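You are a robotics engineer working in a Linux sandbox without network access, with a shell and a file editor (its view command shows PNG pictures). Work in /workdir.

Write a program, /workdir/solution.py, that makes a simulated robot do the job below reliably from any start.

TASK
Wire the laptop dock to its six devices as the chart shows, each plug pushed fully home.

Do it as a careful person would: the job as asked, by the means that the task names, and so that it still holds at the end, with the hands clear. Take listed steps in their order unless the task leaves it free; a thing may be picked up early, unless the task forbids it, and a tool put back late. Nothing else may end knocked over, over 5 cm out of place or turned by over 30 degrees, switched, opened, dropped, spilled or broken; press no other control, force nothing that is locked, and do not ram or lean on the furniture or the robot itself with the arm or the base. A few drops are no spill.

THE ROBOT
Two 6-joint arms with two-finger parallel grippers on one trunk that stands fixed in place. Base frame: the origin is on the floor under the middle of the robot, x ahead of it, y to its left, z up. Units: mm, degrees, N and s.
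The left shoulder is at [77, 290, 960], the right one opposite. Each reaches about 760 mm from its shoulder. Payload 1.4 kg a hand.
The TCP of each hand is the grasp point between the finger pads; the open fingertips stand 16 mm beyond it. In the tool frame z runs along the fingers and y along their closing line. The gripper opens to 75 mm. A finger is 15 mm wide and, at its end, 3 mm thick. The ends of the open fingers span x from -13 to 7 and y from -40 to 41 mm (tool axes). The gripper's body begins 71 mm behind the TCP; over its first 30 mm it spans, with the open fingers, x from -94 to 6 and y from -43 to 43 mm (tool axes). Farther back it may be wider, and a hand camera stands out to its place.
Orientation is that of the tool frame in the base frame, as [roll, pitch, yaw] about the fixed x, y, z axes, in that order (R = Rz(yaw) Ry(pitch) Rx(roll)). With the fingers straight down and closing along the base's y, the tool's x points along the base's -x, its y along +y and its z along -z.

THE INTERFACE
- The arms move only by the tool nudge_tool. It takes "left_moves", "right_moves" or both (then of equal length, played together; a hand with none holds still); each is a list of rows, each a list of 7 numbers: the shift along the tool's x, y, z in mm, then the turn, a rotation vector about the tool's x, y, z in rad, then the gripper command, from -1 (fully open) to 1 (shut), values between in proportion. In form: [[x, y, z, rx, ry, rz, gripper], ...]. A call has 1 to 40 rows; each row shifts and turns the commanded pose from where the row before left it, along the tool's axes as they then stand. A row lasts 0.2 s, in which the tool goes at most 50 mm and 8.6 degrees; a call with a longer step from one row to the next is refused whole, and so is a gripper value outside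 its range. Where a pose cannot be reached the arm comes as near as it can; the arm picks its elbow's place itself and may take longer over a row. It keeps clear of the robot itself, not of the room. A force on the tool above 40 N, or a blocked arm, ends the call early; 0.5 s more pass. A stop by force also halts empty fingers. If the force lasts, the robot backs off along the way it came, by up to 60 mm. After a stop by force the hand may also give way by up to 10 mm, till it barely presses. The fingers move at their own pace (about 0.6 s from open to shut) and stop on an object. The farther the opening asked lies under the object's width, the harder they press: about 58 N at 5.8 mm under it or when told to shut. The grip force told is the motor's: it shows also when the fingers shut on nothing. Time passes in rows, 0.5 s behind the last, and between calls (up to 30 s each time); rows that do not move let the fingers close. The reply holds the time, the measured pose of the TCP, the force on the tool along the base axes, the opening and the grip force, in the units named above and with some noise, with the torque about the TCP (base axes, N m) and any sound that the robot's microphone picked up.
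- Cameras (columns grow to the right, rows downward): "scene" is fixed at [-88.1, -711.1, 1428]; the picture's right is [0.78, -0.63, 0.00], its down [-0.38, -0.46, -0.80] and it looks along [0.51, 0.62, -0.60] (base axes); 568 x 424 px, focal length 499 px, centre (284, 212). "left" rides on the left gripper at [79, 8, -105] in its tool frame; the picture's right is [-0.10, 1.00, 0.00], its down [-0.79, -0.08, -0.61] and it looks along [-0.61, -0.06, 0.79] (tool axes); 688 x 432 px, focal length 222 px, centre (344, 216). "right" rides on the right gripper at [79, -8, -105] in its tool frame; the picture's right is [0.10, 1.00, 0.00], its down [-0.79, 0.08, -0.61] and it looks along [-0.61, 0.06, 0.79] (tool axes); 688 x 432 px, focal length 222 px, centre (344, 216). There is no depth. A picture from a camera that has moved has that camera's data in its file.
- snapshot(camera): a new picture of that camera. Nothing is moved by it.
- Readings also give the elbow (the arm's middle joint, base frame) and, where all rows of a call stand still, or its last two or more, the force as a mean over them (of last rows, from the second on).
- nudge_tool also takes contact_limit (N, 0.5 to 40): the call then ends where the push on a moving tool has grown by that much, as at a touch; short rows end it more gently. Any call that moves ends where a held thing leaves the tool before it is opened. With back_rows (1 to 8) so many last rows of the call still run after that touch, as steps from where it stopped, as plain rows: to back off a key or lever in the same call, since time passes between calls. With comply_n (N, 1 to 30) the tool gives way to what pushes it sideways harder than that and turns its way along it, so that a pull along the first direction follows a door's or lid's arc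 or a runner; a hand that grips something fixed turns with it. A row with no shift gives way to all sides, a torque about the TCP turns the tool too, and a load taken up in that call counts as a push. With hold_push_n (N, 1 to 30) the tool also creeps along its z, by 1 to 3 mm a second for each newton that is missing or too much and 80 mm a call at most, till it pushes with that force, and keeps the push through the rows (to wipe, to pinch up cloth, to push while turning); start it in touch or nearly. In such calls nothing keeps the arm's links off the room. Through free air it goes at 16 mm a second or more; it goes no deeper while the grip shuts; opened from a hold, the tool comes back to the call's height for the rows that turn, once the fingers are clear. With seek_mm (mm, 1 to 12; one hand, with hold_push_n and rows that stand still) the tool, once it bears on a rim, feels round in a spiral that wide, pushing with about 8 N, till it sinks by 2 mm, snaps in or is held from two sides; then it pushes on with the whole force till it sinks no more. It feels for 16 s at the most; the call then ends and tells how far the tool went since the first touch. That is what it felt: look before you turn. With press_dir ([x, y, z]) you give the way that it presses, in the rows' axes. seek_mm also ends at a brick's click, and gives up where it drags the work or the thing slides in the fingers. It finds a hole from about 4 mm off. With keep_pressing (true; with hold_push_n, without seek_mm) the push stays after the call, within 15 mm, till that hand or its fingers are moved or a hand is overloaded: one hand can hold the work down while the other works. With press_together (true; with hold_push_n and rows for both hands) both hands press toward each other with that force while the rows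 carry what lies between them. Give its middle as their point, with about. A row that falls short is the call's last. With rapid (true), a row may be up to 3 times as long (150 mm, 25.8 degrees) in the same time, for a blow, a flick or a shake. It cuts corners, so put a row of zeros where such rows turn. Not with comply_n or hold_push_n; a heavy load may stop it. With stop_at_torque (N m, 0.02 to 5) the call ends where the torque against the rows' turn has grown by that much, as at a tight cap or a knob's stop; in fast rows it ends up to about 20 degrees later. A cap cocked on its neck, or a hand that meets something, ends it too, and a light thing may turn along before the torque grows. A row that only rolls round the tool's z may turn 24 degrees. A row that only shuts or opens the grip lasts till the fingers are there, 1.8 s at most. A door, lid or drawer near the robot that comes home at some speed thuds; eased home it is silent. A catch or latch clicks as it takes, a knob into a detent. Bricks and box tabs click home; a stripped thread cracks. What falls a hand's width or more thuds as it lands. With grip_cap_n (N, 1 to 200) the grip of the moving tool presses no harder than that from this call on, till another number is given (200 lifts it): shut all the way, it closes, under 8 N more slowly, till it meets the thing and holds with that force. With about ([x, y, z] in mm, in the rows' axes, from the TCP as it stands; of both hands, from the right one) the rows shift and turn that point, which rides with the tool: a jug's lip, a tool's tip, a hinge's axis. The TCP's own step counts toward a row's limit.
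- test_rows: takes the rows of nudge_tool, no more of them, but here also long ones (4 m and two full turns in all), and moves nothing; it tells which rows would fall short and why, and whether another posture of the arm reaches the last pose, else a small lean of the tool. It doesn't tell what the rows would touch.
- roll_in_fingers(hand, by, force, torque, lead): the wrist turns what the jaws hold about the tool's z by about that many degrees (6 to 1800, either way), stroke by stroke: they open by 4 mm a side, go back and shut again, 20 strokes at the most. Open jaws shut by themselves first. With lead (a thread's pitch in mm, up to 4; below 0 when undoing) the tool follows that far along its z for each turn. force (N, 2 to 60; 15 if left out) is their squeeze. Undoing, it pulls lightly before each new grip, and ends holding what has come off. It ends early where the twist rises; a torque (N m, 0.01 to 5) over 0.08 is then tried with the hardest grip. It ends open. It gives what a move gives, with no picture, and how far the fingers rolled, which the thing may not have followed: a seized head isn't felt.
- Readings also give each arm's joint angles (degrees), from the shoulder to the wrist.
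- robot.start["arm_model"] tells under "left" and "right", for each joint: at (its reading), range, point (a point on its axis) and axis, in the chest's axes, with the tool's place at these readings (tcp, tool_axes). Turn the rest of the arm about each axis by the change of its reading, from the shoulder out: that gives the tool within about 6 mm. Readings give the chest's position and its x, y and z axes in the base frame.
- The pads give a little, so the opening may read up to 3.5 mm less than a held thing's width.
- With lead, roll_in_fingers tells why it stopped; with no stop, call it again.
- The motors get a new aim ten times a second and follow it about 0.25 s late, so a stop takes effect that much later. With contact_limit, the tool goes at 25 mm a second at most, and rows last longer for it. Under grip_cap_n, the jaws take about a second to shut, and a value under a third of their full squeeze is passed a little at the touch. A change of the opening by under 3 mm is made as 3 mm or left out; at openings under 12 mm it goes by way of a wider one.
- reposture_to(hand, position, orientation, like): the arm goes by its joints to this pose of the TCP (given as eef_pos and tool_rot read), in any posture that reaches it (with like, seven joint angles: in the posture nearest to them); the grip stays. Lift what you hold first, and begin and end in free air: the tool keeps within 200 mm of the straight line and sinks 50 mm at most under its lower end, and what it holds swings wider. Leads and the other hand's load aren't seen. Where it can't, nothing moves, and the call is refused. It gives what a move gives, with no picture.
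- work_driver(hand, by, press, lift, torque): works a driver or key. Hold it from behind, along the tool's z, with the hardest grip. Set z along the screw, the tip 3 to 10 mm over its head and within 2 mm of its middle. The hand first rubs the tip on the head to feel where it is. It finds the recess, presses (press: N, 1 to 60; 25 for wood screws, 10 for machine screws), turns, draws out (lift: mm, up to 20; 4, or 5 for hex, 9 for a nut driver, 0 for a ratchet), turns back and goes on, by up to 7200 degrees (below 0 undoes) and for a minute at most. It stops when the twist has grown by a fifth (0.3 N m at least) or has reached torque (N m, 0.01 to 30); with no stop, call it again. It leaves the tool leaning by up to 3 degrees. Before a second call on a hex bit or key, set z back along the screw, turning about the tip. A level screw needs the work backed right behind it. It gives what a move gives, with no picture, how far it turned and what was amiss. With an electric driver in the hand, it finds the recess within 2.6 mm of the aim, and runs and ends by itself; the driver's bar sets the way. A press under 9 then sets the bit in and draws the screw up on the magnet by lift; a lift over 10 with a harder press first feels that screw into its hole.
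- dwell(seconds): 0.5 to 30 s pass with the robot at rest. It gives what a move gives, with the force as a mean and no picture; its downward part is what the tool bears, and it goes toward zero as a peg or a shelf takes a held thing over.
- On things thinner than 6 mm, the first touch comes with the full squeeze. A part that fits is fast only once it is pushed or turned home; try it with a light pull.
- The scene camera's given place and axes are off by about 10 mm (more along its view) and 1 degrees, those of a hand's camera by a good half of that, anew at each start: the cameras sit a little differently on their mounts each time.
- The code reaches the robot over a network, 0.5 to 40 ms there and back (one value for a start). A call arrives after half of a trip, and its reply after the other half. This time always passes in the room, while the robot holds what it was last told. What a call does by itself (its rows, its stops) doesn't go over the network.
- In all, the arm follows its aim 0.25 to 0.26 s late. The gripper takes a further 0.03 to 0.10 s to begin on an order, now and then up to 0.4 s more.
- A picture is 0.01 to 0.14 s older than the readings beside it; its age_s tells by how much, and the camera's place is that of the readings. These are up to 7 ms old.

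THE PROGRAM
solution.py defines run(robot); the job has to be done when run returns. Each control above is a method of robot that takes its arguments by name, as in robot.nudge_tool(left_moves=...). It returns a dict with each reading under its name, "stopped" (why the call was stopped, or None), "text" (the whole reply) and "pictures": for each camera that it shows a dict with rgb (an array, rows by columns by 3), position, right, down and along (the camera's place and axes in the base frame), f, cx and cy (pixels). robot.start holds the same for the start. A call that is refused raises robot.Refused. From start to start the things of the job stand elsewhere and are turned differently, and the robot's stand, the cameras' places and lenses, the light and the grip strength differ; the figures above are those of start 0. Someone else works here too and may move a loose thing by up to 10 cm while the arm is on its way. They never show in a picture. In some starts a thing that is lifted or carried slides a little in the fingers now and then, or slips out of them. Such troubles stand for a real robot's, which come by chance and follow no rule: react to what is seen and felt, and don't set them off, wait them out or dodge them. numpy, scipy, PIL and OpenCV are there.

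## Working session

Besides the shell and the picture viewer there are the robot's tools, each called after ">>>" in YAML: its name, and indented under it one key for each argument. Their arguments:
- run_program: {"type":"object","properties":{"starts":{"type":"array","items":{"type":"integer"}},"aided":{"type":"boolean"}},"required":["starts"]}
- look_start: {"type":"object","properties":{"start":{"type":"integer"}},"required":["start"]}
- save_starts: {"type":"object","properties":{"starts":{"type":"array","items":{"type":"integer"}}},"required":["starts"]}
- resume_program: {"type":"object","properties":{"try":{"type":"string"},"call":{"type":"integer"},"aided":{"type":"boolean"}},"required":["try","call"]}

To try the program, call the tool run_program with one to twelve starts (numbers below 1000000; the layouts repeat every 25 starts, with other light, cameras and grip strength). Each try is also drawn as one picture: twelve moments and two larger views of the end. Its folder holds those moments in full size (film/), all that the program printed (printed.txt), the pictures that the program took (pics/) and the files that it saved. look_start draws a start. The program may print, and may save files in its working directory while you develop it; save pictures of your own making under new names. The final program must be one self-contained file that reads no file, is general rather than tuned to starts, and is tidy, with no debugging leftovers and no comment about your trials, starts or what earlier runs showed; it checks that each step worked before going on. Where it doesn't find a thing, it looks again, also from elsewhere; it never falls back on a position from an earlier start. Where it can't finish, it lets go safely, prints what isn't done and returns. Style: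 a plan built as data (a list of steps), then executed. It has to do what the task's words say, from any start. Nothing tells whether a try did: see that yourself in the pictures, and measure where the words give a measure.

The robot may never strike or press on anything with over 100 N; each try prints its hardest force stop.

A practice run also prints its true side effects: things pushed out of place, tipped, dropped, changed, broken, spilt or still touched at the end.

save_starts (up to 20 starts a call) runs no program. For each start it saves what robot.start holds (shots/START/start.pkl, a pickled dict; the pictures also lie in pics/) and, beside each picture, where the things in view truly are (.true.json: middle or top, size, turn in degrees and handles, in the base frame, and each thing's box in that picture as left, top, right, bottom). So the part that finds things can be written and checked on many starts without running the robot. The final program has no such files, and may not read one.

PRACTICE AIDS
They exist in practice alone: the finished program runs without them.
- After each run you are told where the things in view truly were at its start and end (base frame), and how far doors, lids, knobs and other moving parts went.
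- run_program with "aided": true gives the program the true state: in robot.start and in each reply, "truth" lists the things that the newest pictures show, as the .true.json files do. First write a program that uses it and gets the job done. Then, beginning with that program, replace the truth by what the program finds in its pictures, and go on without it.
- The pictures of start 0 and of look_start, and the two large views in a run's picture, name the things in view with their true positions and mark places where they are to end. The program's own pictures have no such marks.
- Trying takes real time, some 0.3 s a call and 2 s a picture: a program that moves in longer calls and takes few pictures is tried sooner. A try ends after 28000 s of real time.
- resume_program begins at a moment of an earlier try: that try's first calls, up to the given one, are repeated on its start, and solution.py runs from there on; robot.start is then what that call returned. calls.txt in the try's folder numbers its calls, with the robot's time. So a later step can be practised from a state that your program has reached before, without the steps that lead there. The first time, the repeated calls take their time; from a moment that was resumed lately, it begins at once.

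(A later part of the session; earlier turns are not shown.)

```bash
cd /workdir; cat src/b_view.py
```

```text
# ---------------------------------------------------------------------------------------------- pictures

Fit = namedtuple("Fit", "twist cov share count")


def search(score, cov, tries=200, rounds=8, seed=0):
    """The twist with the best score under a prior of this covariance (cross-entropy method)."""
    rng = np.random.default_rng(seed)
    mean, root, info = np.zeros(6), np.linalg.cholesky(cov), inv(cov)
    for _ in range(rounds):
        twists = mean + rng.standard_normal((tries, 6)) @ root.T
        twists[0] = mean
        scores = score(twists)
        best = twists[np.argsort(0.002 * ((twists @ info) * twists).sum(1) - scores)[:tries // 8]]
        root = np.linalg.cholesky(0.9 * (best - mean).T @ (best - mean) / len(best) + 0.15 * root @ root.T)
        mean = best.mean(0)
    return mean, scores.max()


def hues(colours):
    root = np.sqrt(colours)
    return np.stack([root.mean(-1), 1.5 * (root[..., 0] - root[..., 1]), 1.5 * (root[..., 2] - root[..., 1])], -1)


class View:
    """A picture of a hand's camera. mount is the camera in the tool's frame, camera the same in the board's."""

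    def __init__(self, picture, mount, opening):
        self.image = cv2.GaussianBlur(np.asarray(picture["rgb"], np.float32), (0, 0), 0.6)
        self.image *= 120 / np.percentile(self.image[::4, ::4, 1], 70)
        self.f, self.centre = picture["f"], np.array([picture["cx"], picture["cy"]]) - 0.5
        self.mount, self.opening, self.camera, self.located = mount, opening, None, False
        self.hidden = np.ones(self.image.shape[:2], np.uint8)
        self.hidden[3:-3, 3:-3] = 0
        self.hide(inv(mount), grid((26, -94), (-52, 52), (-56, -100)))
        finger = np.array([(6, -0.7, 17.5), (-9, -0.7, 17), (6, 4, 17.5), (-9, 4, 17), (-72, 0, -55), (-72, 20, -55),
                           (14, -0.7, -55), (14, 30, -55), (6, 35, -66)]) + (0, opening / 2, 0)
        for side in (1, -1):
            self.hide(inv(mount), finger * (1, side, 1))

    def pixels(self, points):
        return points[..., :2] / np.maximum(points[..., 2:], 1) * self.f + self.centre

    def hide(self, T, corners):
        hull = cv2.convexHull(np.rint(self.pixels(carry(T, corners))).astype(np.int32))
        cv2.fillConvexPoly(self.hidden, hull, 1)

    def free(self, pixels):
        x, y = np.moveaxis(np.clip(pixels + 0.5, 0, np.array(self.hidden.shape[::-1]) - 1).astype(int), -1, 0)
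        return self.hidden[y, x] == 0

    def sample(self, pixels, image=None):
        flat = pixels.reshape(-1, pixels.shape[-2], 2).astype(np.float32)
        values = cv2.remap(self.image if image is None else image, flat[..., 0], flat[..., 1], cv2.INTER_LINEAR,
                           borderMode=cv2.BORDER_REPLICATE)
        return values.reshape(*pixels.shape[:-1], -1)

    def project(self, T, edges):
        """The edges' pixels, their directions there and the normals that point away from their tone."""
        at = self.pixels(carry(T, edges.points))
        along = self.pixels(carry(T, edges.points + 0.2 * edges.tangents)) - at
        along /= norm(along, axis=1)[:, None] + 1e-9
        return at, along, along[:, ::-1] * (-1, 1)

    def measure(self, T, edges, reach):
        """For each edge point: its normal, where along it the picture has that edge, and how clearly."""
        at, along, normal = self.project(T, edges)
        steps = np.arange(-reach - 1, reach + 1.01, 0.5)
        across = at[:, None] + normal[:, None] * steps[:, None]
        profile = sum(self.sample(across + k * along[:, None]) for k in (-1, 0, 1)) / 3
        slope, steps = ((profile[:, :-2] - profile[:, 2:]) * edges.tones[:, None]).sum(2), steps[1:-1]
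        inner = slope[:, 1:-1]
        peaks = (inner >= slope[:, 2:]) & (inner > slope[:, :-2]) & (inner > 0)
        scores = peaks * np.sqrt(abs(inner)) * np.exp(-(steps[1:-1] / reach) ** 2)
        rows, best = np.arange(len(at)), scores.argmax(1) + 1
        a, b, c = (slope[rows, best + k] for k in (-1, 0, 1))
        found = scores.max(1) > 0
        offset = found * (steps[best] + 0.25 * (a - c) / np.minimum(a - 2 * b + c, -1e-6))
        return normal, (normal * at).sum(1) + offset, found * np.clip((b - 2) / 8, 0, 1)

    def fit(self, T, edges, cov, start=np.zeros(6), reaches=(3, 2, 1.5)):
        """The twist that lays edges, given in the frame T (in the camera's), on those of the picture."""
        v, info = np.array(start, float), inv(cov)
        for reach in reaches:
            normal, target, clear = self.measure(T @ twist(v), edges, reach)
            for _ in range(4):
                trials = v + 0.01 * np.eye(7, 6, -1)
                misses = (self.pixels(carry_many(T, trials, edges.points)) * normal).sum(2) - target
                miss, slopes = misses[0], (misses[1:] - misses[0]) / 0.01
                weighted = slopes * (2 * clear * edges.weights / (1 + (miss / (0.3 * reach)) ** 2) ** 2)
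                cov = inv(weighted @ slopes.T + info)
                v -= cov @ (weighted @ miss + info @ v)
        hits = edges.weights * (clear > 0.2) * (abs(miss) < 0.8)
        return Fit(v, cov, hits.sum() / edges.weights.sum(), hits.sum())

    def search_outline(self, T, edges, cov, **effort):
        """A coarse twist for an outline of one tone."""
        normal = self.project(T, edges)[2]
        image = cv2.GaussianBlur(self.image @ np.float32(edges.tones[0]), (0, 0), 1.0)

        def score(twists):
            at = self.pixels(carry_many(T, twists, edges.points))
            return np.tanh((self.sample(at - 2 * normal, image) - self.sample(at + 2 * normal, image)) / 25).mean((1, 2))
        return search(score, cov, **effort)

    def search_board(self, to_camera, cov, blur, **effort):
        """A coarse twist of the board about the camera, from the colours of its faces."""
        points = carry(to_camera, PATCH_POINTS)
        seen = ((points[:, 2] > 30) & (abs(self.pixels(points) - self.centre) < 1.15 * self.centre).all(1)
                & ~behind_solids(PATCH_POINTS, inv(to_camera)[:3, 3]))
        if seen.sum() < 150:
            return np.zeros(6), 0.0
        keep = np.flatnonzero(seen)[::1 + seen.sum() // 600]
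        points, wanted = points[keep], hues(PATCH_COLOURS[keep])
        image = hues(cv2.GaussianBlur(self.image, (0, 0), blur)).astype(np.float32)

        def score(twists):
            at = self.pixels(carry_many(pose(), twists, points))
            free = self.free(at)[..., None]
            count = free.sum(1, keepdims=True) + 1e-6
            a, b = ((c - (c * free).sum(1, keepdims=True) / count) * free for c in (self.sample(at, image), wanted))
            likeness = (a * b).sum((1, 2)) / np.sqrt((a * a).sum((1, 2)) * (b * b).sum((1, 2)) + 1e-6)
            return likeness * np.minimum(1, count.ravel() / (0.4 * len(points)))
        return search(score, cov, **effort)

    def fit_board(self, to_camera, cov, start=np.zeros(6), reaches=(3, 2, 1.5)):
        """The exact twist of the board about the camera."""
        now = twist(start) @ to_camera
        eye, points = inv(now)[:3, 3], carry(now, BOARD_EDGES.points)
        facing = ((eye - BOARD_EDGES.points) * BOARD_FACES).sum(1) / norm(points, axis=1)
        seen = ((points[:, 2] > 30) & (facing > 0.12) & self.free(self.pixels(points))
                & ~behind_solids(BOARD_EDGES.points, eye))
        if seen.sum() < 60:
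            return Fit(start, cov, 0.0, 0.0)
        size = np.clip(self.f / norm(points, axis=1) * np.sqrt(abs(facing)), 0, 1)
        edges = BOARD_EDGES._replace(weights=BOARD_EDGES.weights * size).only(seen).carried(to_camera)
        return self.fit(pose(), edges, cov, start, reaches)

    def plug_outline(self, T, colour):
        """The visible outline of a plug's body at the pose T (in the camera's frame), in the plug's frame."""
        lead = LEADS[colour]
        length = lead.body[0]
        corners = prism(-length, 0, section(*lead.body[1:], False))
        ring = corners[cv2.convexHull(self.pixels(carry(T, corners)).astype(np.float32), returnPoints=False)[::-1, 0]]
        edges = Edges.join([Edges.line(a, b, contrast(lead.tint, 0), 1.2, min(1.0, norm(b - a) / 1.2))
                            for a, b in zip(ring, np.roll(ring, -1, 0))])
        at = self.pixels(carry(T, edges.points))
        boot = cv2.convexHull(self.pixels(carry(T, prism(-length - 25, -length, section(7, 7, True)))).astype(np.float32))
        off_boot = np.array([cv2.pointPolygonTest(boot, (float(x), float(y)), True) < -1.5 for x, y in at])
        return edges.only(off_boot & self.free(at))


class TableMap:
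    """The table before the board as seen from above, a pixel a millimetre: where each lead's colour shows."""

    XS, YS = -np.arange(TABLE_DEPTH), np.arange(-TABLE_HALF_WIDTH, TABLE_HALF_WIDTH)

    def __init__(self, views):
        points, shape = grid(self.XS, self.YS, [6]), (len(self.XS), len(self.YS))
        total, weights = 0, 1e-9
        for view in views:
            seen = carry(inv(view.camera), points).reshape(*shape, 3)
            pixels = view.pixels(seen)
            free = (view.free(pixels) & (seen[..., 2] > 20)).astype(np.uint8)
            weight = np.minimum(cv2.distanceTransform(free, cv2.DIST_L2, 3) / 15, 1) * (250 / norm(seen, axis=2)) ** 12
            total = total + self.tints(np.log(view.sample(pixels) + 8), free) * weight[..., None]
            weights = weights + weight
        tints = total / weights[..., None]
        self.shows = {colour: self.likeness(tints, np.array(lead.tint)) for colour, lead in LEADS.items()}
        self.shows["black"][:4] = self.shows["yellow"][:4] = 0
        coloured = cv2.dilate(np.max([self.shows[c] for c in LEADS if c != "black"], axis=0), np.ones((5, 5)))
        self.shows["black"] *= 1 - coloured * np.clip(2 + 2 * tints.mean(-1), 0, 1)

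    def tints(self, image, free):
        """A logarithmic picture less the bare table with its soft shadows and the board's shadow."""
        along = abs(self.YS) < PLANK[1, 1]
        clear = along & free[:26].all(0)
        if clear.sum() > 100:
            image[:25, along] -= np.median(image[:25, clear] - image[25, clear], axis=1, keepdims=True)
        small, free = (cv2.resize(a, None, fx=0.5, fy=0.5, interpolation=cv2.INTER_AREA) for a in (image, np.float32(free)))
        table = np.median(small[free > 0], axis=0)
        for (wide, deep), leeway in (((30, 14), 0.5), ((14, 6), 0.3), ((9, 3), 0.2), ((6, 2), 0.15)):
            odd = cv2.dilate(norm(small - table, axis=2), np.ones((3, 3)))
            bare = (free / (1 + (odd / leeway) ** 4))[..., None]
            sums = cv2.GaussianBlur(np.dstack([small * bare, bare]), (0, 0), wide, sigmaY=deep)
            table = (sums[..., :3] + 0.02 * table) / (sums[..., 3:] + 0.02)
        return image - cv2.resize(table, image.shape[1::-1])

    @staticmethod
    def likeness(tints, tint):
        light = tints.mean(-1)
        chroma, wanted = tints - light[..., None], tint - tint.mean()
        strength = norm(chroma, axis=-1) + 1e-6
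        if norm(wanted) < 0.2:
            amount, match = light / tint.mean(), 2.5 - strength / 0.16
        else:
            amount = chroma @ wanted / (wanted @ wanted)
            match = (amount * norm(wanted) / strength - 0.65) / 0.2
        return (np.clip((amount - 0.2) / 0.45, 0, 1) * np.clip(match, 0, 1)).astype(np.float32)

    def at(self, image, points):
        rows, columns = (np.float32(a).reshape(-1, points.shape[-2]) for a in (-points[..., 0], points[..., 1] - self.YS[0]))
        return cv2.remap(image, columns, rows, cv2.INTER_LINEAR).reshape(points.shape[:-1])

    def plugs(self, colour):
        """The likeliest poses of this colour's plugs on the table, with their scores, the best first."""
        lead, shows = LEADS[colour], self.shows[colour]
        length, width, height = lead.body
        across = np.linspace(-1, 1, 5)
        zones = [(grid(np.linspace(1 - length, -1, 9), across * (width / 2 - 1), [0]), 1.0),
                 (grid(np.linspace(-length, 0, 9), (-width / 2 - 3.5, width / 2 + 3.5), [0]), -0.6),
                 (grid(-length - np.linspace(4, 12, 4), (-7.5, 7.5), [0]), -0.25),
                 (grid(np.linspace(2.5, 5, 2), across * (width / 2 - 1), [0]), -0.3)]
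        # The cable crosses each line behind the plug somewhere, and no line before it.
        lines = np.r_[-length - np.array([3, 9, 16, 24]), lead.nose + np.array([4, 10, 17, 25])]
        probes = np.vstack([grid(lines, np.linspace(-7.5, 7.5, 7), [0])] + [zone for zone, _ in zones]) + (length / 2, 0, 0)
        weights = np.concatenate([np.full(len(zone), weight / len(zone)) for zone, weight in zones])

        def best(middle, trials):
            twists = np.c_[trials[:, :2] + middle[:2], np.zeros((len(trials), 3)), trials[:, 2] + middle[5]]
            values = self.at(shows, carry_many(pose(), twists, probes))
            scores = values[:, 56:] @ weights + values[:, :56].reshape(-1, 8, 7).max(2) @ np.repeat([0.1, -0.14], 4)
            return twists[scores.argmax()], scores.max()

        mass, found = cv2.GaussianBlur(shows, (0, 0), width / 2.5), []
        for _ in range(14):
            row, column = np.unravel_index(mass.argmax(), mass.shape)
            cv2.circle(mass, (int(column), int(row)), 18, 0, -1)
            middle, _ = best(np.r_[-row, self.YS[column], 0, 0, 0, 0], grid(*[range(-8, 9, 2)] * 2, range(0, 360, 12)))
            middle, score = best(middle, grid(*[np.arange(-2, 2.1, 0.7)] * 2, range(-10, 11, 2)))
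            found.append((score, shifted(twist(middle), (0, 0, height / 2)) @ pose(at=(length / 2, 0, 0))))
        distinct = []
        for score, plug in sorted(found, key=lambda pair: -pair[0]):
            if all(norm(carry(inv(other) @ plug, (-length / 2, 0, 0)) + (length / 2, 0, 0)) > 16 for _, other in distinct):
                distinct.append((score, plug))
        return distinct
```

```bash
cd /workdir; cat src/c_arm.py
```

```text
# ---------------------------------------------------------------------------------------------- the arms

JOINTS = [0, 1, 3, 4, 5, 6]
FRICTION = np.array([0.25, 0.8, 0.6, 0.4, 0.45, 0.3])  # how far each joint trails its aim
SHAKE = FRICTION * (1, 1, -1, 1, 1, 1)
STIFFNESS = np.array([80, 80, 80, 10, 10, 10.0])  # N m a radian
FULL_OPENING, SAFE_HEIGHT = 75.0, 110.0
# The spread of an arm's errors: joint zeros, place of the base, seat of the camera, sag of three joints.
ERROR_SPREAD = spread(1, 1, 1.5, 3.5, 2.5, 2.5, 15, 15, 15, 1, 1, 1, 0.4, 0.4, 0.4, 0.6, 0.4, 0.4)
BOARD_GUESS, BOARD_SPREAD = (540, -40, 740), (60, 80, 5)  # x, y and heading of a board within the arms' reach


class Stuck(Exception):
    """A step didn't work."""


class Arm:
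    """An arm and its camera. It learns how far it lies off its readings from each picture that shows the board."""

    def __init__(self, robot, side):
        self.robot, self.side, self.sign = robot, side, 1 if side == "left" else -1
        model = robot.start["arm_model"][side]
        chest = pose(np.array(robot.start["chest axes"]).T, robot.start["chest position"])
        self.rest, self.limits = np.array(model["at"])[JOINTS], np.array(model["range"])[JOINTS]
        self.pivots = carry(chest, model["point"])[JOINTS]
        self.axes = np.array(model["axis"])[JOINTS] @ chest[:3, :3].T
        self.axes /= norm(self.axes, axis=1)[:, None]
        self.rest_tool = chest @ pose(Rotation.from_matrix(np.array(model["tool_axes"]).T).as_matrix(), model["tcp"])
        self.to_board, self.errors, self.doubt = inv(pose(at=BOARD_GUESS)), np.zeros(18), ERROR_SPREAD.copy()
        self.local, self.local_q = pose(), self.rest
        self.read(robot.start)
        self.aim, self.grip, self.bias = self.q.copy(), -1.0, np.zeros(6)
        picture = robot.start["pictures"][side]
        axes = Rotation.from_matrix(np.array([picture[k] for k in ("right", "down", "along")]).T).as_matrix()
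        self.mount = inv(self.forward(self.q)[0]) @ pose(axes, picture["position"])

    # -- kinematics

    def forward(self, q):
        """The tool in the robot's base frame and its Jacobian, per degree."""
        T, pivots, axes = pose(), np.empty((6, 3)), np.empty((6, 3))
        for i, angle in enumerate(np.radians(q - self.rest)):
            pivots[i], axes[i] = carry(T, self.pivots[i]), T[:3, :3] @ self.axes[i]
            turn = cv2.Rodrigues(self.axes[i] * angle)[0]
            T = T @ pose(turn, self.pivots[i] - turn @ self.pivots[i])
        T = T @ self.rest_tool
        return T, np.vstack([np.radians(np.cross(axes, T[:3, 3] - pivots).T), axes.T])

    def model(self, q, errors):
        """The tool in the board's frame for these readings, and its Jacobian in that frame."""
        T, J = self.forward(q)
        lever = (J[2] - np.radians(120) * np.cross(J[3:].T, T[:3, 2])[:, 2]) / np.radians(400)
        T, J = self.forward(q + errors[:6] + lever * np.r_[0, errors[15:], 0, 0])
        turn = self.to_board[:3, :3]
        return self.to_board @ shifted(T, errors[6:9]) @ twist(errors[9:15]), np.vstack([turn @ J[:3], turn @ J[3:]])

    def placing(self, q):
        T, J = self.model(q, self.errors)
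        return (T @ self.local if abs(q - self.local_q).max() < 12 else T), J

    @staticmethod
    def invert(place, goal, q):
        for _ in range(25):
            T, J = place(q)
            miss = np.r_[goal[:3, 3] - T[:3, 3], untwist(goal @ inv(T))[3:]]
            if abs(miss).max() < 0.01:
                return q
            step = np.linalg.solve(J.T @ J + 1e-4 * np.eye(6), J.T @ miss)
            q = q + step * min(1, 25 / abs(step).max())
        return None

    def solve(self, goal, near):
        """The readings at which the tool is at the goal; None if it is out of reach."""
        q = self.invert(self.placing, goal, near)
        if q is None or q[2] < 14 or (q < self.limits[:, 0] + 3).any() or (q > self.limits[:, 1] - 3).any():
            return None
        return q

    def posture(self, goal):
        """As solve, from the usual posture with the elbow up."""
        bearing = np.degrees(np.arctan2(*(carry(inv(self.to_board), goal[:3, 3]) - self.pivots[0])[1::-1]))
        return self.solve(goal, np.array([-bearing, 30, 100, 35, 90, wrap(heading_of(goal @ hand((0, 0, 0))) - bearing)]))

    def reaches(self, goal, elbow=20):
        """Whether the tool gets to the goal with the elbow bent this much, and clear of the trunk and the other arm."""
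        q, to_base = self.posture(goal), inv(self.to_board)
        if q is None or q[2] < elbow or abs(q[5]) > self.limits[5, 1] - 4.5:
            return False
        camera, wrist = carry(to_base @ goal, [self.mount[:3, 3], (0, 0, -190)])
        return camera[0] > 170 and self.sign * wrist[1] > -200

    @property
    def tool(self):
        return self.placing(self.q)[0]

    def read(self, reply):
        rough = np.array(reply[self.side + "_joint angles"])[JOINTS]
        turn = Rotation.from_euler("xyz", reply[self.side + "_tool_rot"], degrees=True).as_matrix()
        T, J = self.forward(rough)
        miss = np.r_[reply[self.side + "_eef_pos"] - T[:3, 3], untwist(pose(turn) @ inv(T))[3:]]
        weighted = J.T / np.array([0.1, 0.1, 0.1, 0.05, 0.05, 0.05]) ** 2
        self.q = rough + np.linalg.solve(weighted @ J + np.eye(6) / 0.06 ** 2, weighted @ miss)
        self.opening = reply[self.side + "_gripper_width"]
        self.force = self.to_board[:3, :3] @ reply[self.side + "_ft_force"]
        self.reply = reply

    # -- motion

    def set_opening(self, opening):
        self.grip = float(np.clip(1 - 2 * opening / FULL_OPENING, -1, 1))

    def play(self, aims, **options):
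        """Runs through joint aims, one a row. Returns why it stopped early, or None."""
        steps = []
        for before, aim in zip([self.aim] + aims, aims):
            step = untwist(inv(self.forward(before)[0]) @ self.forward(aim)[0])
            parts = int(max(norm(step[:3]) / 46, norm(step[3:]) / 8)) + 1
            steps += list(np.linspace(before, aim, parts + 1)[1:])
        for first in range(0, len(steps), 40):
            rows, last = [], self.forward(self.aim)[0]
            for aim in steps[first:first + 40]:
                T = self.forward(aim)[0]
                step = untwist(inv(last) @ T)
                rows.append([*map(float, step[:3]), *map(float, np.radians(step[3:])), self.grip])
                last = T
            self.read(self.robot.nudge_tool(**{self.side + "_moves": rows}, **options))
            self.aim = aim
            if self.reply["stopped"]:
                self.aim = self.q.copy()
                return self.reply["stopped"]
        return None

    def route(self, goals, speed):
        """Joint readings along straight lines through the goals; None if a point is out of reach."""
        route, q, here = [], self.q, self.tool
        for goal in goals:
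            headings = np.array([heading_of(T @ hand((0, 0, 0))) for T in (here, goal)])
            start, end = (placed((0, 0, 0), -h) @ pose(T[:3, :3]) for h, T in zip(headings, (here, goal)))
            shift, swing, nod = goal[:3, 3] - here[:3, 3], headings[1] - headings[0], untwist(inv(start) @ end)
            count = int(max(norm(shift) / speed, np.hypot(swing, norm(nod)) / 7)) + 1
            for part in np.arange(1, count + 1) / count:
                q = self.solve(placed(here[:3, 3] + part * shift, headings[0] + part * swing) @ start @ twist(part * nod), q)
                if q is None:
                    return None
                route.append(q)
            here = goal
        return route

    def move(self, *goals, speed=30, shake=False, settle=False):
        """Moves through the goals. A slight shake, on the way or dying away at the end, frees the joints of friction."""
        route = self.route(goals, speed)
        if route is None:
            raise Stuck("it is out of the %s arm's reach" % self.side)
        ahead = FRICTION * np.clip(np.diff([self.q] + route, axis=0) / 0.3, -1, 1)
        offsets = [0.3 * a + SHAKE * (-1) ** i for i, a in enumerate(ahead)] if shake else list(0.7 * ahead)
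        if settle:
            offsets[-1:] = [SHAKE * size * (-1) ** i for i, size in enumerate(np.linspace(1.9, 0.7, 7))]
        if shake or settle:
            offsets.append(0)
        route += route[-1:] * (len(offsets) - len(route))
        stopped = self.play([q + self.bias + offset for q, offset in zip(route, offsets)])
        if stopped:
            raise Stuck(stopped)
        if settle:
            self.bias += 0.4 * np.clip(route[-1] - self.q, -0.5, 0.5)

    def travel(self, goal):
        """Goes to the goal at a safe height, joint by joint where no straight way leads there."""
        over = [shifted(T, (min(0, -90 - T[0, 3]) if T[2, 3] < 90 else 0, 0, max(0, SAFE_HEIGHT - T[2, 3])))
                for T in (self.tool, goal)]
        rise = shifted(self.tool, (0, 0, max(0, 70 - self.tool[2, 3])))
        if self.route([rise, *over, goal], 42):
            return self.move(rise, *over, goal, speed=42)
        self.move(rise)
        q = self.posture(shifted(goal, (0, 0, max(0, 70 - goal[2, 3]))))
        if q is None or self.play([(q + self.q) / 2 + (0, -8, 0, 0, 0, 0), q + self.bias]):
            raise Stuck("the %s arm finds no way there" % self.side)
        self.move(goal)

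    def bend(self, q, force, at):
        """How far the aims must lie beyond these readings to exert a force at a point (both in the board's frame)."""
        T, J = self.placing(q)
        moment = np.cross(at - T[:3, 3], force)
        return np.degrees((np.degrees(J[:3]).T @ force + J[3:].T @ moment) / 1000 / STIFFNESS)

    def open_to(self, opening):
        self.set_opening(opening)
        self.play([self.aim])

    # -- sight

    def snapshot(self):
        view = View(self.robot.snapshot(camera=self.side)["pictures"][self.side], self.mount, self.opening)
        view.camera = self.tool @ self.mount
        return view

    def calibrate(self, view):
        """Finds how the camera sits on the hand from the outline of the open fingers."""
        to_camera, edges = inv(self.mount), finger_edges(view.opening)
        cov = spread(6, 4, 6, 0.4, 0.4, 0.4)
        start, _ = view.search_outline(to_camera, edges, cov, tries=600, rounds=12)
        fit = view.fit(to_camera, edges, cov, start, (4, 3, 2, 1.5))
        if fit.share < 0.6:
            return False
        self.mount = inv(to_camera @ twist(fit.twist))
        return True

    def locate(self, view, least=0.62):
        """Finds the camera's pose from the board in its picture, and learns the arm's errors from that."""
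        camera = self.model(self.q, self.errors)[0] @ self.mount
        slopes = np.array([untwist(inv(self.model(self.q, self.errors + 0.01 * unit)[0] @ self.mount) @ camera)
                           for unit in np.eye(18)]).T / 0.01
        cov = slopes @ self.doubt @ slopes.T + spread(0.8, 0.8, 0.8, 0.25, 0.25, 0.25)
        to_camera, lost = inv(camera), np.trace(cov[:3, :3]) > 30 ** 2
        fit = view.fit_board(to_camera, cov, untwist(inv(view.camera) @ camera), (4, 3, 2, 1.5))
        for seed in range(6 if lost else 2):
            if fit.share > 0.8 or not (lost or fit.count):
                break
            start, _ = view.search_board(to_camera, 2 * cov + spread(2, 2, 2, 0.6, 0.6, 0.6), 3 if lost else 1.5,
                                         tries=600 if lost else 200, rounds=22 if lost else 10, seed=seed)
            fit = max(fit, view.fit_board(to_camera, cov, start, (6, 4, 3, 2, 1.5)), key=lambda f: f.count * f.share)
        view.fit_of_board = fit
        if fit.share < least or fit.count < 25:
            return False
        view.camera, view.located = camera @ inv(twist(fit.twist)), True
        gain = self.doubt @ slopes.T @ inv(cov)
        self.errors = self.errors + gain @ fit.twist
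        self.doubt = self.doubt - gain @ (cov - fit.cov) @ gain.T + 2e-4 * ERROR_SPREAD
        self.local = inv(self.model(self.q, self.errors)[0]) @ view.camera @ inv(self.mount)
        self.local_q = self.q
        return True

    def look(self):
        view = self.snapshot()
        self.locate(view)
        return view

    def forget(self):
        self.errors, self.doubt, self.local = np.zeros(18), ERROR_SPREAD.copy(), pose()

    def find_board(self, view):
        """Finds the board anywhere before the robot and makes it the arm's frame."""
        self.forget()
        self.doubt[[6, 7, 0], [6, 7, 0]] += np.square(BOARD_SPREAD)
        if not self.locate(view, least=0.8):
            return False
        seen, read = view.camera @ inv(self.mount), self.forward(self.q)[0]
        self.to_board = placed((0, 0, -BOARD_GUESS[2]), wrap(heading_of(seen) - heading_of(read)))
        self.to_board[:2, 3] = (seen[:3, 3] - carry(self.to_board, read[:3, 3]))[:2]
        self.forget()
        self.doubt[[6, 7, 0], [6, 7, 0]] *= 3
        return self.locate(view, least=0.8)
```

```bash
cd /workdir; cat src/d_job.py; cat xdev.py; cat build.py; cat t5.py
```

```text
# ---------------------------------------------------------------------------------------------- the job

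Step = namedtuple("Step", "colour end")
Way = namedtuple("Way", "arm grip")  # grip: the tool in the plug's frame
PUSHES = (15, 23, 32)  # N
ENTRY = np.array([0, 0, 1.3])  # where a nose enters best, from the middle of the hole


def ends_of(colour):
    """A lead's two sockets, the left one first."""
    return sorted(("dock", LEADS[colour].device), key=lambda end: -socket_y(colour, end))


def middle_of(plug, colour):
    return carry(plug, (-LEADS[colour].body[0] / 2, 0, 0))


def flat(plug, colour):
    return placed((*plug[:2, 3], LEADS[colour].body[2] / 2), heading_of(plug))


def log(*a):
    pass


class Job:
    def __init__(self, robot):
        self.robot, self.arms = robot, [Arm(robot, side) for side in ("left", "right")]
        self.home, self.table, self.loose = set(), None, {}

    # -- getting to know the scene

    def get_bearings(self, arm):
        if not arm.calibrate(View(self.robot.start["pictures"][arm.side], arm.mount, arm.opening)):
            arm.move(shifted(arm.tool, (0, 40 * arm.sign, 0)) @ placed((0, 0, 0), pitch=-20))
            if not arm.calibrate(arm.snapshot()):
                raise Stuck("the %s camera doesn't show the fingers" % arm.side)
        arm.set_opening(0)
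        for x, y, z, tilt in ((380, 140, 890, 30), (390, 200, 920, 20), (360, 140, 950, 25), (400, 260, 880, 35)):
            arm.move(arm.to_board @ hand((x, y * arm.sign, z), 0, tilt), speed=42)
            if arm.find_board(arm.snapshot()):
                break
        else:
            raise Stuck("the board with the dock wasn't found")
        y = carry(arm.to_board, (400, 260 * arm.sign, 0))[1]
        for heading in (45 * arm.sign, -45 * arm.sign):
            arm.move(hand((-100, y, 85), heading, 25), speed=42)
            arm.look()
        self.park(arm)

    def park(self, arm):
        x, y, _ = carry(arm.to_board, (290, 400 * arm.sign, 0))
        goal = hand((x, min(y, 480), 220), 0, 20)
        if norm(arm.tool[:3, 3] - goal[:3, 3]) > 30:
            arm.travel(goal)

    def take_turn(self, arm):
        for other in self.arms:
            if other is not arm:
                self.park(other)

    def look(self, arm):
        """A picture in which the plugs that are home don't count."""
        view = arm.snapshot()
        for colour, end in self.home:
            length, width, height = LEADS[colour].body
            view.hide(inv(view.camera) @ socket_pose(colour, end), prism(-length - 12, 0, section(width + 3, height + 3, False)))
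        arm.locate(view)
        return view

    def survey(self):
        """Maps the table and finds the loose plugs on it."""
        views = []
        for arm in sorted(self.arms, key=lambda arm: arm.tool[2, 3]):
            arm.set_opening(0)
            for y in (130, 390):
                poses = (hand((-150, (y + more) * arm.sign, z), 0, tilt)
                         for more in (0, 50, -50, 100, -100) for tilt, z in ((5, 135), (15, 150), (25, 170)))
                goal = next((T for T in poses if arm.reaches(T)), None)
                if goal is not None:
                    arm.travel(goal)
                    views.append(self.look(arm))
            self.park(arm)
        self.table = TableMap(views)
        for colour in LEADS:
            count = sum((colour, end) not in self.home for end in ends_of(colour))
            self.loose[colour] = [plug for score, plug in self.table.plugs(colour)[:count] if score > 0.6] if count else []

    def plug_for(self, colour, end):
        """The loose plug that belongs in this socket, so that the cable doesn't cross itself."""
        plugs = sorted(self.loose[colour], key=lambda plug: -plug[1, 3])
        ends = [e for e in ends_of(colour) if (colour, e) not in self.home]
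        if len(plugs) < len(ends):
            raise Stuck("a %s plug isn't in sight" % colour)
        return plugs[ends.index(end)]

    # -- choosing a hold

    def can_take(self, way, plug, colour):
        tool = plug @ way.grip
        return (way.arm.reaches(tool) and way.arm.reaches(shifted(tool, (0, 0, 55)))
                and clearance(tool, LEADS[colour].body[1] + 8) > 2.5)

    def way_in(self, plug, colour, end):
        """A hold in which an arm can both take the plug and push it home."""
        length, _, height = LEADS[colour].body
        socket = socket_pose(colour, end)
        arms = sorted(self.arms, key=lambda arm: -arm.sign * carry(inv(arm.to_board), socket[:3, 3])[1])
        for askew in (0, 6, -6, 12, -12):
            for tilt, back in ((30, -2), (21, 2)):
                grip = hand((-length - back, 0, -height / 2), 0, tilt)
                for arm in arms:
                    way = Way(arm, placed((-length + 4, 0, 0), askew) @ pose(at=(length - 4, 0, 0)) @ grip)
                    if self.can_take(way, plug, colour) and arm.reaches(socket @ grip, elbow=30):
                        return way
        return None

    def ways_aside(self, plug, colour):
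        """The upright holds in which the plug can be laid elsewhere."""
        length, _, height = LEADS[colour].body
        grips = [hand((-length / 2 - 6.5 * np.cos(np.radians(h)), 0, -height / 2), h, 5) for h in (0, 180)]
        return [way for way in (Way(arm, grip) for grip in grips for arm in self.arms) if self.can_take(way, plug, colour)]

    def place_for(self, plug, colour, end, way):
        """A free place nearby from which the plug can be taken to its socket."""
        length, width, height = LEADS[colour].body
        others = np.max([shows for c, shows in self.table.shows.items() if c != colour], axis=0)
        footprint = grid(np.arange(-length - 16, 14, 3), np.arange(-width / 2 - 9, width / 2 + 10, 3), [0])
        heading = heading_of(plug)
        trials = grid(np.arange(-190, -55, 10), plug[1, 3] + np.arange(-100, 101, 10), np.arange(-75, 76, 15))
        twists = np.c_[trials[:, :2], np.full(len(trials), height / 2), np.zeros((len(trials), 2)), trials[:, 2]]
        tails = carry_many(pose(), twists, np.array([(-length - 40.0, 0, 0)]))[:, 0]
        costs = (3000 * self.table.at(others, carry_many(pose(), twists, footprint)).mean(1) + abs(trials[:, 2] - heading)
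                 + norm(tails - carry(plug, (-length - 40, 0, 0)), axis=1) + 20 * np.maximum(0, -205 - tails[:, 0]))
        for other in ends_of(colour):
            if (colour, other) in self.home:
                costs += 20 * np.maximum(0, norm(tails - (-50, socket_y(colour, other), 0), axis=1) - 250)
        for v in twists[np.argsort(costs)[:60]]:
            if self.can_take(way, twist(v), colour) and self.way_in(twist(v), colour, end):
                return twist(v)
        return None

    # -- handling a plug

    def sight(self, arm, plug, colour, leeway):
        """The plug's pose from a close look; it is expected within the leeway."""
        view = self.look(arm)
        seen, cov = inv(view.camera) @ plug, spread(leeway, leeway, 1, 1, 2, 1.3 * leeway)
        start, _ = view.search_outline(seen, view.plug_outline(seen, colour), cov, tries=400, rounds=12)
        for _ in range(2):
            fit = view.fit(seen, view.plug_outline(seen @ twist(start), colour), cov, start)
            start = fit.twist
        log("sight", arm, view, colour, plug @ twist(fit.twist), fit)
        if fit.share < 0.35:
            raise Stuck("the %s plug isn't where it was" % colour)
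        return plug @ twist(fit.twist)

    def take(self, way, plug, colour):
        """Grips the plug and returns its pose in the tool's frame."""
        arm, (_, width, height) = way.arm, LEADS[colour].body
        askew = abs(np.sin(np.radians(heading_of(way.grip @ hand((0, 0, 0))))))
        narrow = width + 6 + 14 * askew
        self.take_turn(arm)
        arm.set_opening(width + 20)
        arm.travel(shifted(plug @ way.grip, (0, 0, 50)))
        plug = self.sight(arm, plug, colour, 5)
        arm.set_opening(narrow)
        for attempt in range(3):
            arm.move(shifted(flat(plug, colour) @ way.grip, (0, 0, height + 7)), speed=15, settle=True)
            plug = self.sight(arm, plug, colour, 2)
            tool = flat(plug, colour) @ way.grip
            arm.move(shifted(tool, (0, 0, height + 3)), shifted(tool, (0, 0, -5)), speed=3.5, shake=True)
            miss = (inv(flat(plug, colour)) @ arm.tool)[:3, 3] - way.grip[:3, 3]
            log("down", miss, arm.force)
            if miss[2] < 2.2 or attempt == 2:
                break
            if miss[2] < 6.5:
                arm.open_to(width + 28)
                arm.move(shifted(tool, (0, 0, height + 7)), speed=8)
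                arm.set_opening(narrow)
        plug = self.sight(arm, plug, colour, 1.5)
        arm.open_to(0)
        log("shut", arm.opening - width)
        if not -3 < arm.opening - width < 0.8:
            arm.open_to(narrow)
            raise Stuck("the fingers didn't close on the %s plug alone" % colour)
        return self.squared(inv(arm.tool) @ flat(plug, colour), colour)

    @staticmethod
    def squared(held, colour):
        """The pose that the flat pads give a plug as they close."""
        side = np.array([0, np.sign(held[1, 1]), 0])
        nose = held[:3, 0] * (1, 0, 1) / norm(held[::2, 0])
        turn = np.c_[nose, side, np.cross(nose, side)]
        return pose(turn, middle_of(held, colour) * (1, 0, 1) + nose * LEADS[colour].body[0] / 2)

    def check_hold(self, arm, colour):
        if arm.opening < LEADS[colour].body[1] - 3.5:
            raise Stuck("the %s plug slipped out of the fingers" % colour)

    def let_go(self, arm, colour):
        arm.open_to(LEADS[colour].body[1] + 8)
        arm.move(shifted(arm.tool, (0, 0, 45)) @ pose(at=(0, 0, -10)), speed=15)

    def lay_down(self, arm, held, colour, place):
        tool = place @ inv(held)
        arm.move(shifted(arm.tool, (0, 0, max(0, tool[2, 3] + 22 - arm.tool[2, 3]))), shifted(tool, (0, 0, 22)), speed=15)
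        arm.move(shifted(tool, (0, 0, -1)), speed=6)
        self.let_go(arm, colour)

    def rake_out(self, plug, colour):
        """Draws a plug away from the board by the cable behind it."""
        x, y, _ = carry(plug, (-LEADS[colour].body[0] - 28, 0, 0))
        for arm in sorted(self.arms, key=lambda arm: -arm.sign * y):
            for heading in (90, -90, 80, -80):
                start = hand((min(-4, x + 14), y - 6 * np.sign(heading), 0), heading, 0, -18 * np.sign(heading))
                if all(arm.reaches(shifted(start, by)) for by in ((0, 0, 0), (0, 0, 60), (-80, 0, 0))):
                    self.take_turn(arm)
                    arm.set_opening(0)
                    arm.travel(shifted(start, (-25, 0, 55)))
                    self.look(arm)
                    arm.move(shifted(start, (-4, 0, 14)), speed=12, settle=True)
                    self.look(arm)
                    arm.move(shifted(start, (2, 0, 10)), shifted(start, (2, 0, -4)), speed=3, shake=True)
                    log("rake", arm.tool[:3, 3] - start[:3, 3], arm.force)
                    arm.move(shifted(start, (-70, 0, -3)), speed=6)
                    arm.move(shifted(start, (-62, 0, 45)), speed=15)
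                    return
        raise Stuck("no arm gets at the %s plug" % colour)

    # -- plugging in

    def offer(self, arm, held, colour, target):
        """Sets the nose against the socket, and steers it to the target while it touches."""
        nose = LEADS[colour].nose
        arm.move(shifted(target, (-nose - 5, 0, -1)) @ inv(held), speed=8, settle=True)
        self.look(arm)
        steer, first = np.array([-nose + 6, 0, -1.0]), None
        for _ in range(6):
            arm.move(shifted(target, steer) @ inv(held), speed=1.5, shake=True)
            miss = carry(arm.tool @ held, (nose, 0, 0)) - target[:3, 3]
            log("offer", miss, arm.force)
            first = miss if first is None else first
            if abs(miss[1:]).max() < 0.9 or miss[0] > max(first[0], 0) + 1.3:
                break
            steer[1:] -= np.clip(miss[1:], -2.5, 2.5)

    def push(self, arm, held, colour, target):
        """Pushes straight, a little harder each time, till the plug snaps home."""
        for force in PUSHES:
            plug = arm.tool @ held
            q = arm.solve(pose(target[:3, :3], (target[0, 3], *plug[1:3, 3])) @ inv(held), arm.q)
            if q is None:
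                return False
            bend = arm.bend(q, force * np.array([1, 0, -0.05]), plug[:3, 3])
            rise = np.linspace(0, 1, int(force / 2.6) + 1)[1:]
            stopped = arm.play([q + arm.bias + part * bend for part in (*rise, 1, 1, *rise[-2::-1], 0.08)])
            log("push", force, untwist(inv(target) @ arm.tool @ held), arm.force, stopped, "snap" in arm.reply["text"])
            if "snap" in arm.reply["text"]:
                return True
        return False

    def plug_in(self, arm, held, colour, end):
        socket, nose = socket_pose(colour, end), LEADS[colour].nose
        plug = arm.tool @ held
        raised = shifted(plug, (0, 0, 50)) @ pose(at=(-10, 0, 0))
        arm.move(raised @ inv(held), shifted(raised, (min(0, -60 - raised[0, 3]), 0, 0)) @ inv(held),
                 shifted(socket, (-65, 0, 25)) @ inv(held), shifted(socket, (-nose - 14, 0, 2)) @ inv(held), speed=22)
        self.check_hold(arm, colour)
        log("front", arm, self.look(arm), colour, arm.tool @ held, None)
        for offset in ((0, 0, 0), (0, 0, 2), (0, 0, -2)):
            target = shifted(socket, ENTRY + offset)
            self.offer(arm, held, colour, target)
            self.check_hold(arm, colour)
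            if self.push(arm, held, colour, target):
                self.home.add((colour, end))
                self.let_go(arm, colour)
                log("home", arm, self.look(arm), colour, socket, None)
                return
            arm.move(shifted(arm.tool, (-nose - 10, 0, 0)), speed=4, shake=True)
        arm.move(shifted(arm.tool, (-50, 0, 10)), speed=15)
        self.lay_down(arm, held, colour, flat(placed((-80, socket[1, 3], 0)), colour))
        raise Stuck("the %s plug didn't go into the %s" % (colour, end))

    def connect(self, colour, end):
        """Brings a plug home, after freeing or turning it if need be."""
        for _ in range(4):
            self.survey()
            plug = self.plug_for(colour, end)
            way = self.way_in(plug, colour, end)
            log("connect", colour, end, plug, way)
            if way:
                return self.plug_in(way.arm, self.take(way, plug, colour), colour, end)
            for way in self.ways_aside(plug, colour):
                place = self.place_for(plug, colour, end, way)
                if place is not None:
                    log("aside", place)
                    self.lay_down(way.arm, self.take(way, plug, colour), colour, place)
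                    break
            else:
                self.rake_out(plug, colour)
        raise Stuck("no good hold on the %s plug was found" % colour)

    def plan(self):
        """The plugs in the middle of the table first, from the board outward; then the outer ones."""
        inner, outer = [], []
        for colour, lead in LEADS.items():
            ends = [end for end in ends_of(colour) if (colour, end) not in self.home]
            plugs = {end: self.plug_for(colour, end) for end in ends}
            ends.sort(key=lambda end: abs(plugs[end][1, 3]))
            crosses = len(ends) == 2 and ends[0] != "dock"
            if crosses:
                inner += [(1000 + i + 2 * (colour == "red"), Step(colour, end)) for i, end in enumerate(ends)]
            else:
                inner += [(-plugs[end][0, 3], Step(colour, end)) for end in ends[:-1]]
                outer += [(abs(socket_y(colour, end)), Step(colour, end)) for end in ends[-1:]]
        return [step for part in (inner, outer) for _, step in sorted(part)]


def run(robot):
    job = Job(robot)
    for arm in job.arms:
        job.get_bearings(arm)
    for _ in range(3):
        job.survey()
        plan = job.plan()
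        log("plan", plan)
        for step in plan:
            try:
                job.connect(*step)
            except Stuck as trouble:
                log("stuck", trouble)
        if len(job.home) == 12:
            break
    for arm in job.arms:
        job.park(arm)
import pickle, glob, copy, traceback, time
np.set_printoptions(precision=1, suppress=True, linewidth=200)
class Spy:
    def __init__(s, robot, n=0):
        s.r, s.n, s.start, s.Refused, s.t = robot, n, robot.start, robot.Refused, 0
    def __getattr__(s, k):
        f = getattr(s.r, k)
        def g(**kw):
            rep = f(**kw); s.n += 1; s.t = rep.get('time', s.t)
            if rep.get('truth'): s.truth = rep['truth']
            t = rep.get('text', '')
            if k != 'snapshot' and (rep.get('stopped') or 'heard' in t): note('   !', [l for l in t.split('\n') if not l.startswith(('left', 'right', 'chest', 'time'))])
            return rep
        return g
VIEWS, OUT, SPY = [], open('log.txt', 'w') if __name__ != 'core' else None, [None]
def show(T):
    return '(%.1f %.1f %.1f | r%.1f p%.1f y%.1f)' % (*T[:3, 3], *Rotation.from_matrix(T[:3, :3]).as_euler('xyz', degrees=True))
def note(*a):
    print('[%d %.0fs]' % (SPY[0].n, SPY[0].t), *a, file=OUT, flush=True)
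def keep(tag, side, view, **kw):
    VIEWS.append(dict(tag=tag, side=side, n=SPY[0].n, jpg=cv2.imencode('.png', np.clip(view.image, 0, 255).astype(np.uint8))[1], f=view.f, centre=view.centre, mount=view.mount, opening=view.opening, camera=view.camera, located=view.located, **kw))
def log(tag, *a):
    if a and isinstance(a[0], Arm):
        arm, view, colour, P, fit = a; b = view.fit_of_board
        keep(tag, arm.side, view, P=P, colour=colour, tool=arm.tool)
        note(tag, colour, show(P), fit and 'share %.2f/%.0f d %s' % (fit.share, fit.count, fit.twist), 'board %.2f/%.0f %s' % (b.share, b.count, b.twist), 'open %.1f' % arm.opening)
    else:
        note(tag, *[show(x) if getattr(x, 'shape', 0) == (4, 4) else '%s %s' % (x.arm.side, show(x.grip @ hand((0, 0, 0)))) if isinstance(x, Way) else '%.2f' % x if isinstance(x, float) else ' '.join('%s>%s' % tuple(s) for s in x) if isinstance(x, list) else x for x in a])
_init = TableMap.__init__
def init_(s, views, *a):
    _init(s, views, *a)
    for v in views: keep('survey', '', v, hidden=np.packbits(v.hidden))
    note('survey', ['%.2f' % v.fit_of_board.share for v in views])
TableMap.__init__ = init_
_connect = Job.connect
def connect_(job, *a):
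    d = dict(job.__dict__); d.pop('robot'); d['table'] = None; d['arms'] = [{k: v for k, v in x.__dict__.items() if k not in ('robot', 'reply')} for x in job.arms]
    pickle.dump(d, open('state_%d.pkl' % SPY[0].n, 'wb')); note('=== STEP', *a)
    return _connect(job, *a)
Job.connect = connect_
def restore(folder, n):
    d = pickle.load(open('/workdir/runs/%s/state_%d.pkl' % (folder, n), 'rb')); SPY[0].n = n
    job = Job.__new__(Job); job.__dict__.update(d); job.robot = SPY[0]; job.arms = []
    for x in d['arms']:
        a = Arm.__new__(Arm); a.__dict__.update(x); a.robot = SPY[0]; job.arms.append(a)
    return job
_run = run
def run(robot):
    SPY[0] = Spy(robot)
    try: (globals().get('experiment') or _run)(SPY[0])
    except Exception: note(traceback.format_exc()); raise
    finally:
        pickle.dump(VIEWS, open('log.pkl', 'wb')); note('end')
import sys,glob
src=''.join(open(f).read() for f in sorted(glob.glob('/workdir/src/*.py')))
open('/workdir/core.py','w').write(src.rstrip()+'\n')
open('/workdir/solution.py','w').write(src.rstrip()+'\n'+''.join('\n\n'+open(f).read() for f in sys.argv[1:]))
from dev import *
from core import *
import time
class Rb: pass
S=pickle.load(open('survey.pkl','rb'))
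for s in S:
    r=Rb();r.start=pickle.load(open(f'shots/{s}/start.pkl','rb'));J=Job(r)
    for A in J.arms: A.to_board=[d for d in S[s] if d['side']==A.side][-1]['to_board']
    J.table=TableMap([asview(d) for d in S[s] if d['tag']=='survey']);J.loose={c:[p for _,p in J.table.plugs(c)[:2]] for c in LEADS};o=[];t=time.process_time()
    for c,e in J.plan():
        P=J.plug_for(c,e);w=J.way_in(P,c,e)
        if w: g=Rotation.from_matrix((w.grip@hand((0,0,0)))[:3,:3]).as_euler('xyz',degrees=True);o.append('%s:%s%d%s'%(c[:3],w.arm.side[0],-round(g[1]),'/%d'%round(g[2]) if abs(g[2])>1 else ''))
        else: o.append('%s:%s(%.0f,%.0f,%.0f)'%(c[:3],'TURN' if any(J.place_for(P,c,e,w) is not None for w in J.ways_aside(P,c)) else 'RAKE',P[0,3],P[1,3],heading_of(P)))
    print(s,' '.join(o),'%.1f'%(time.process_time()-t))
```

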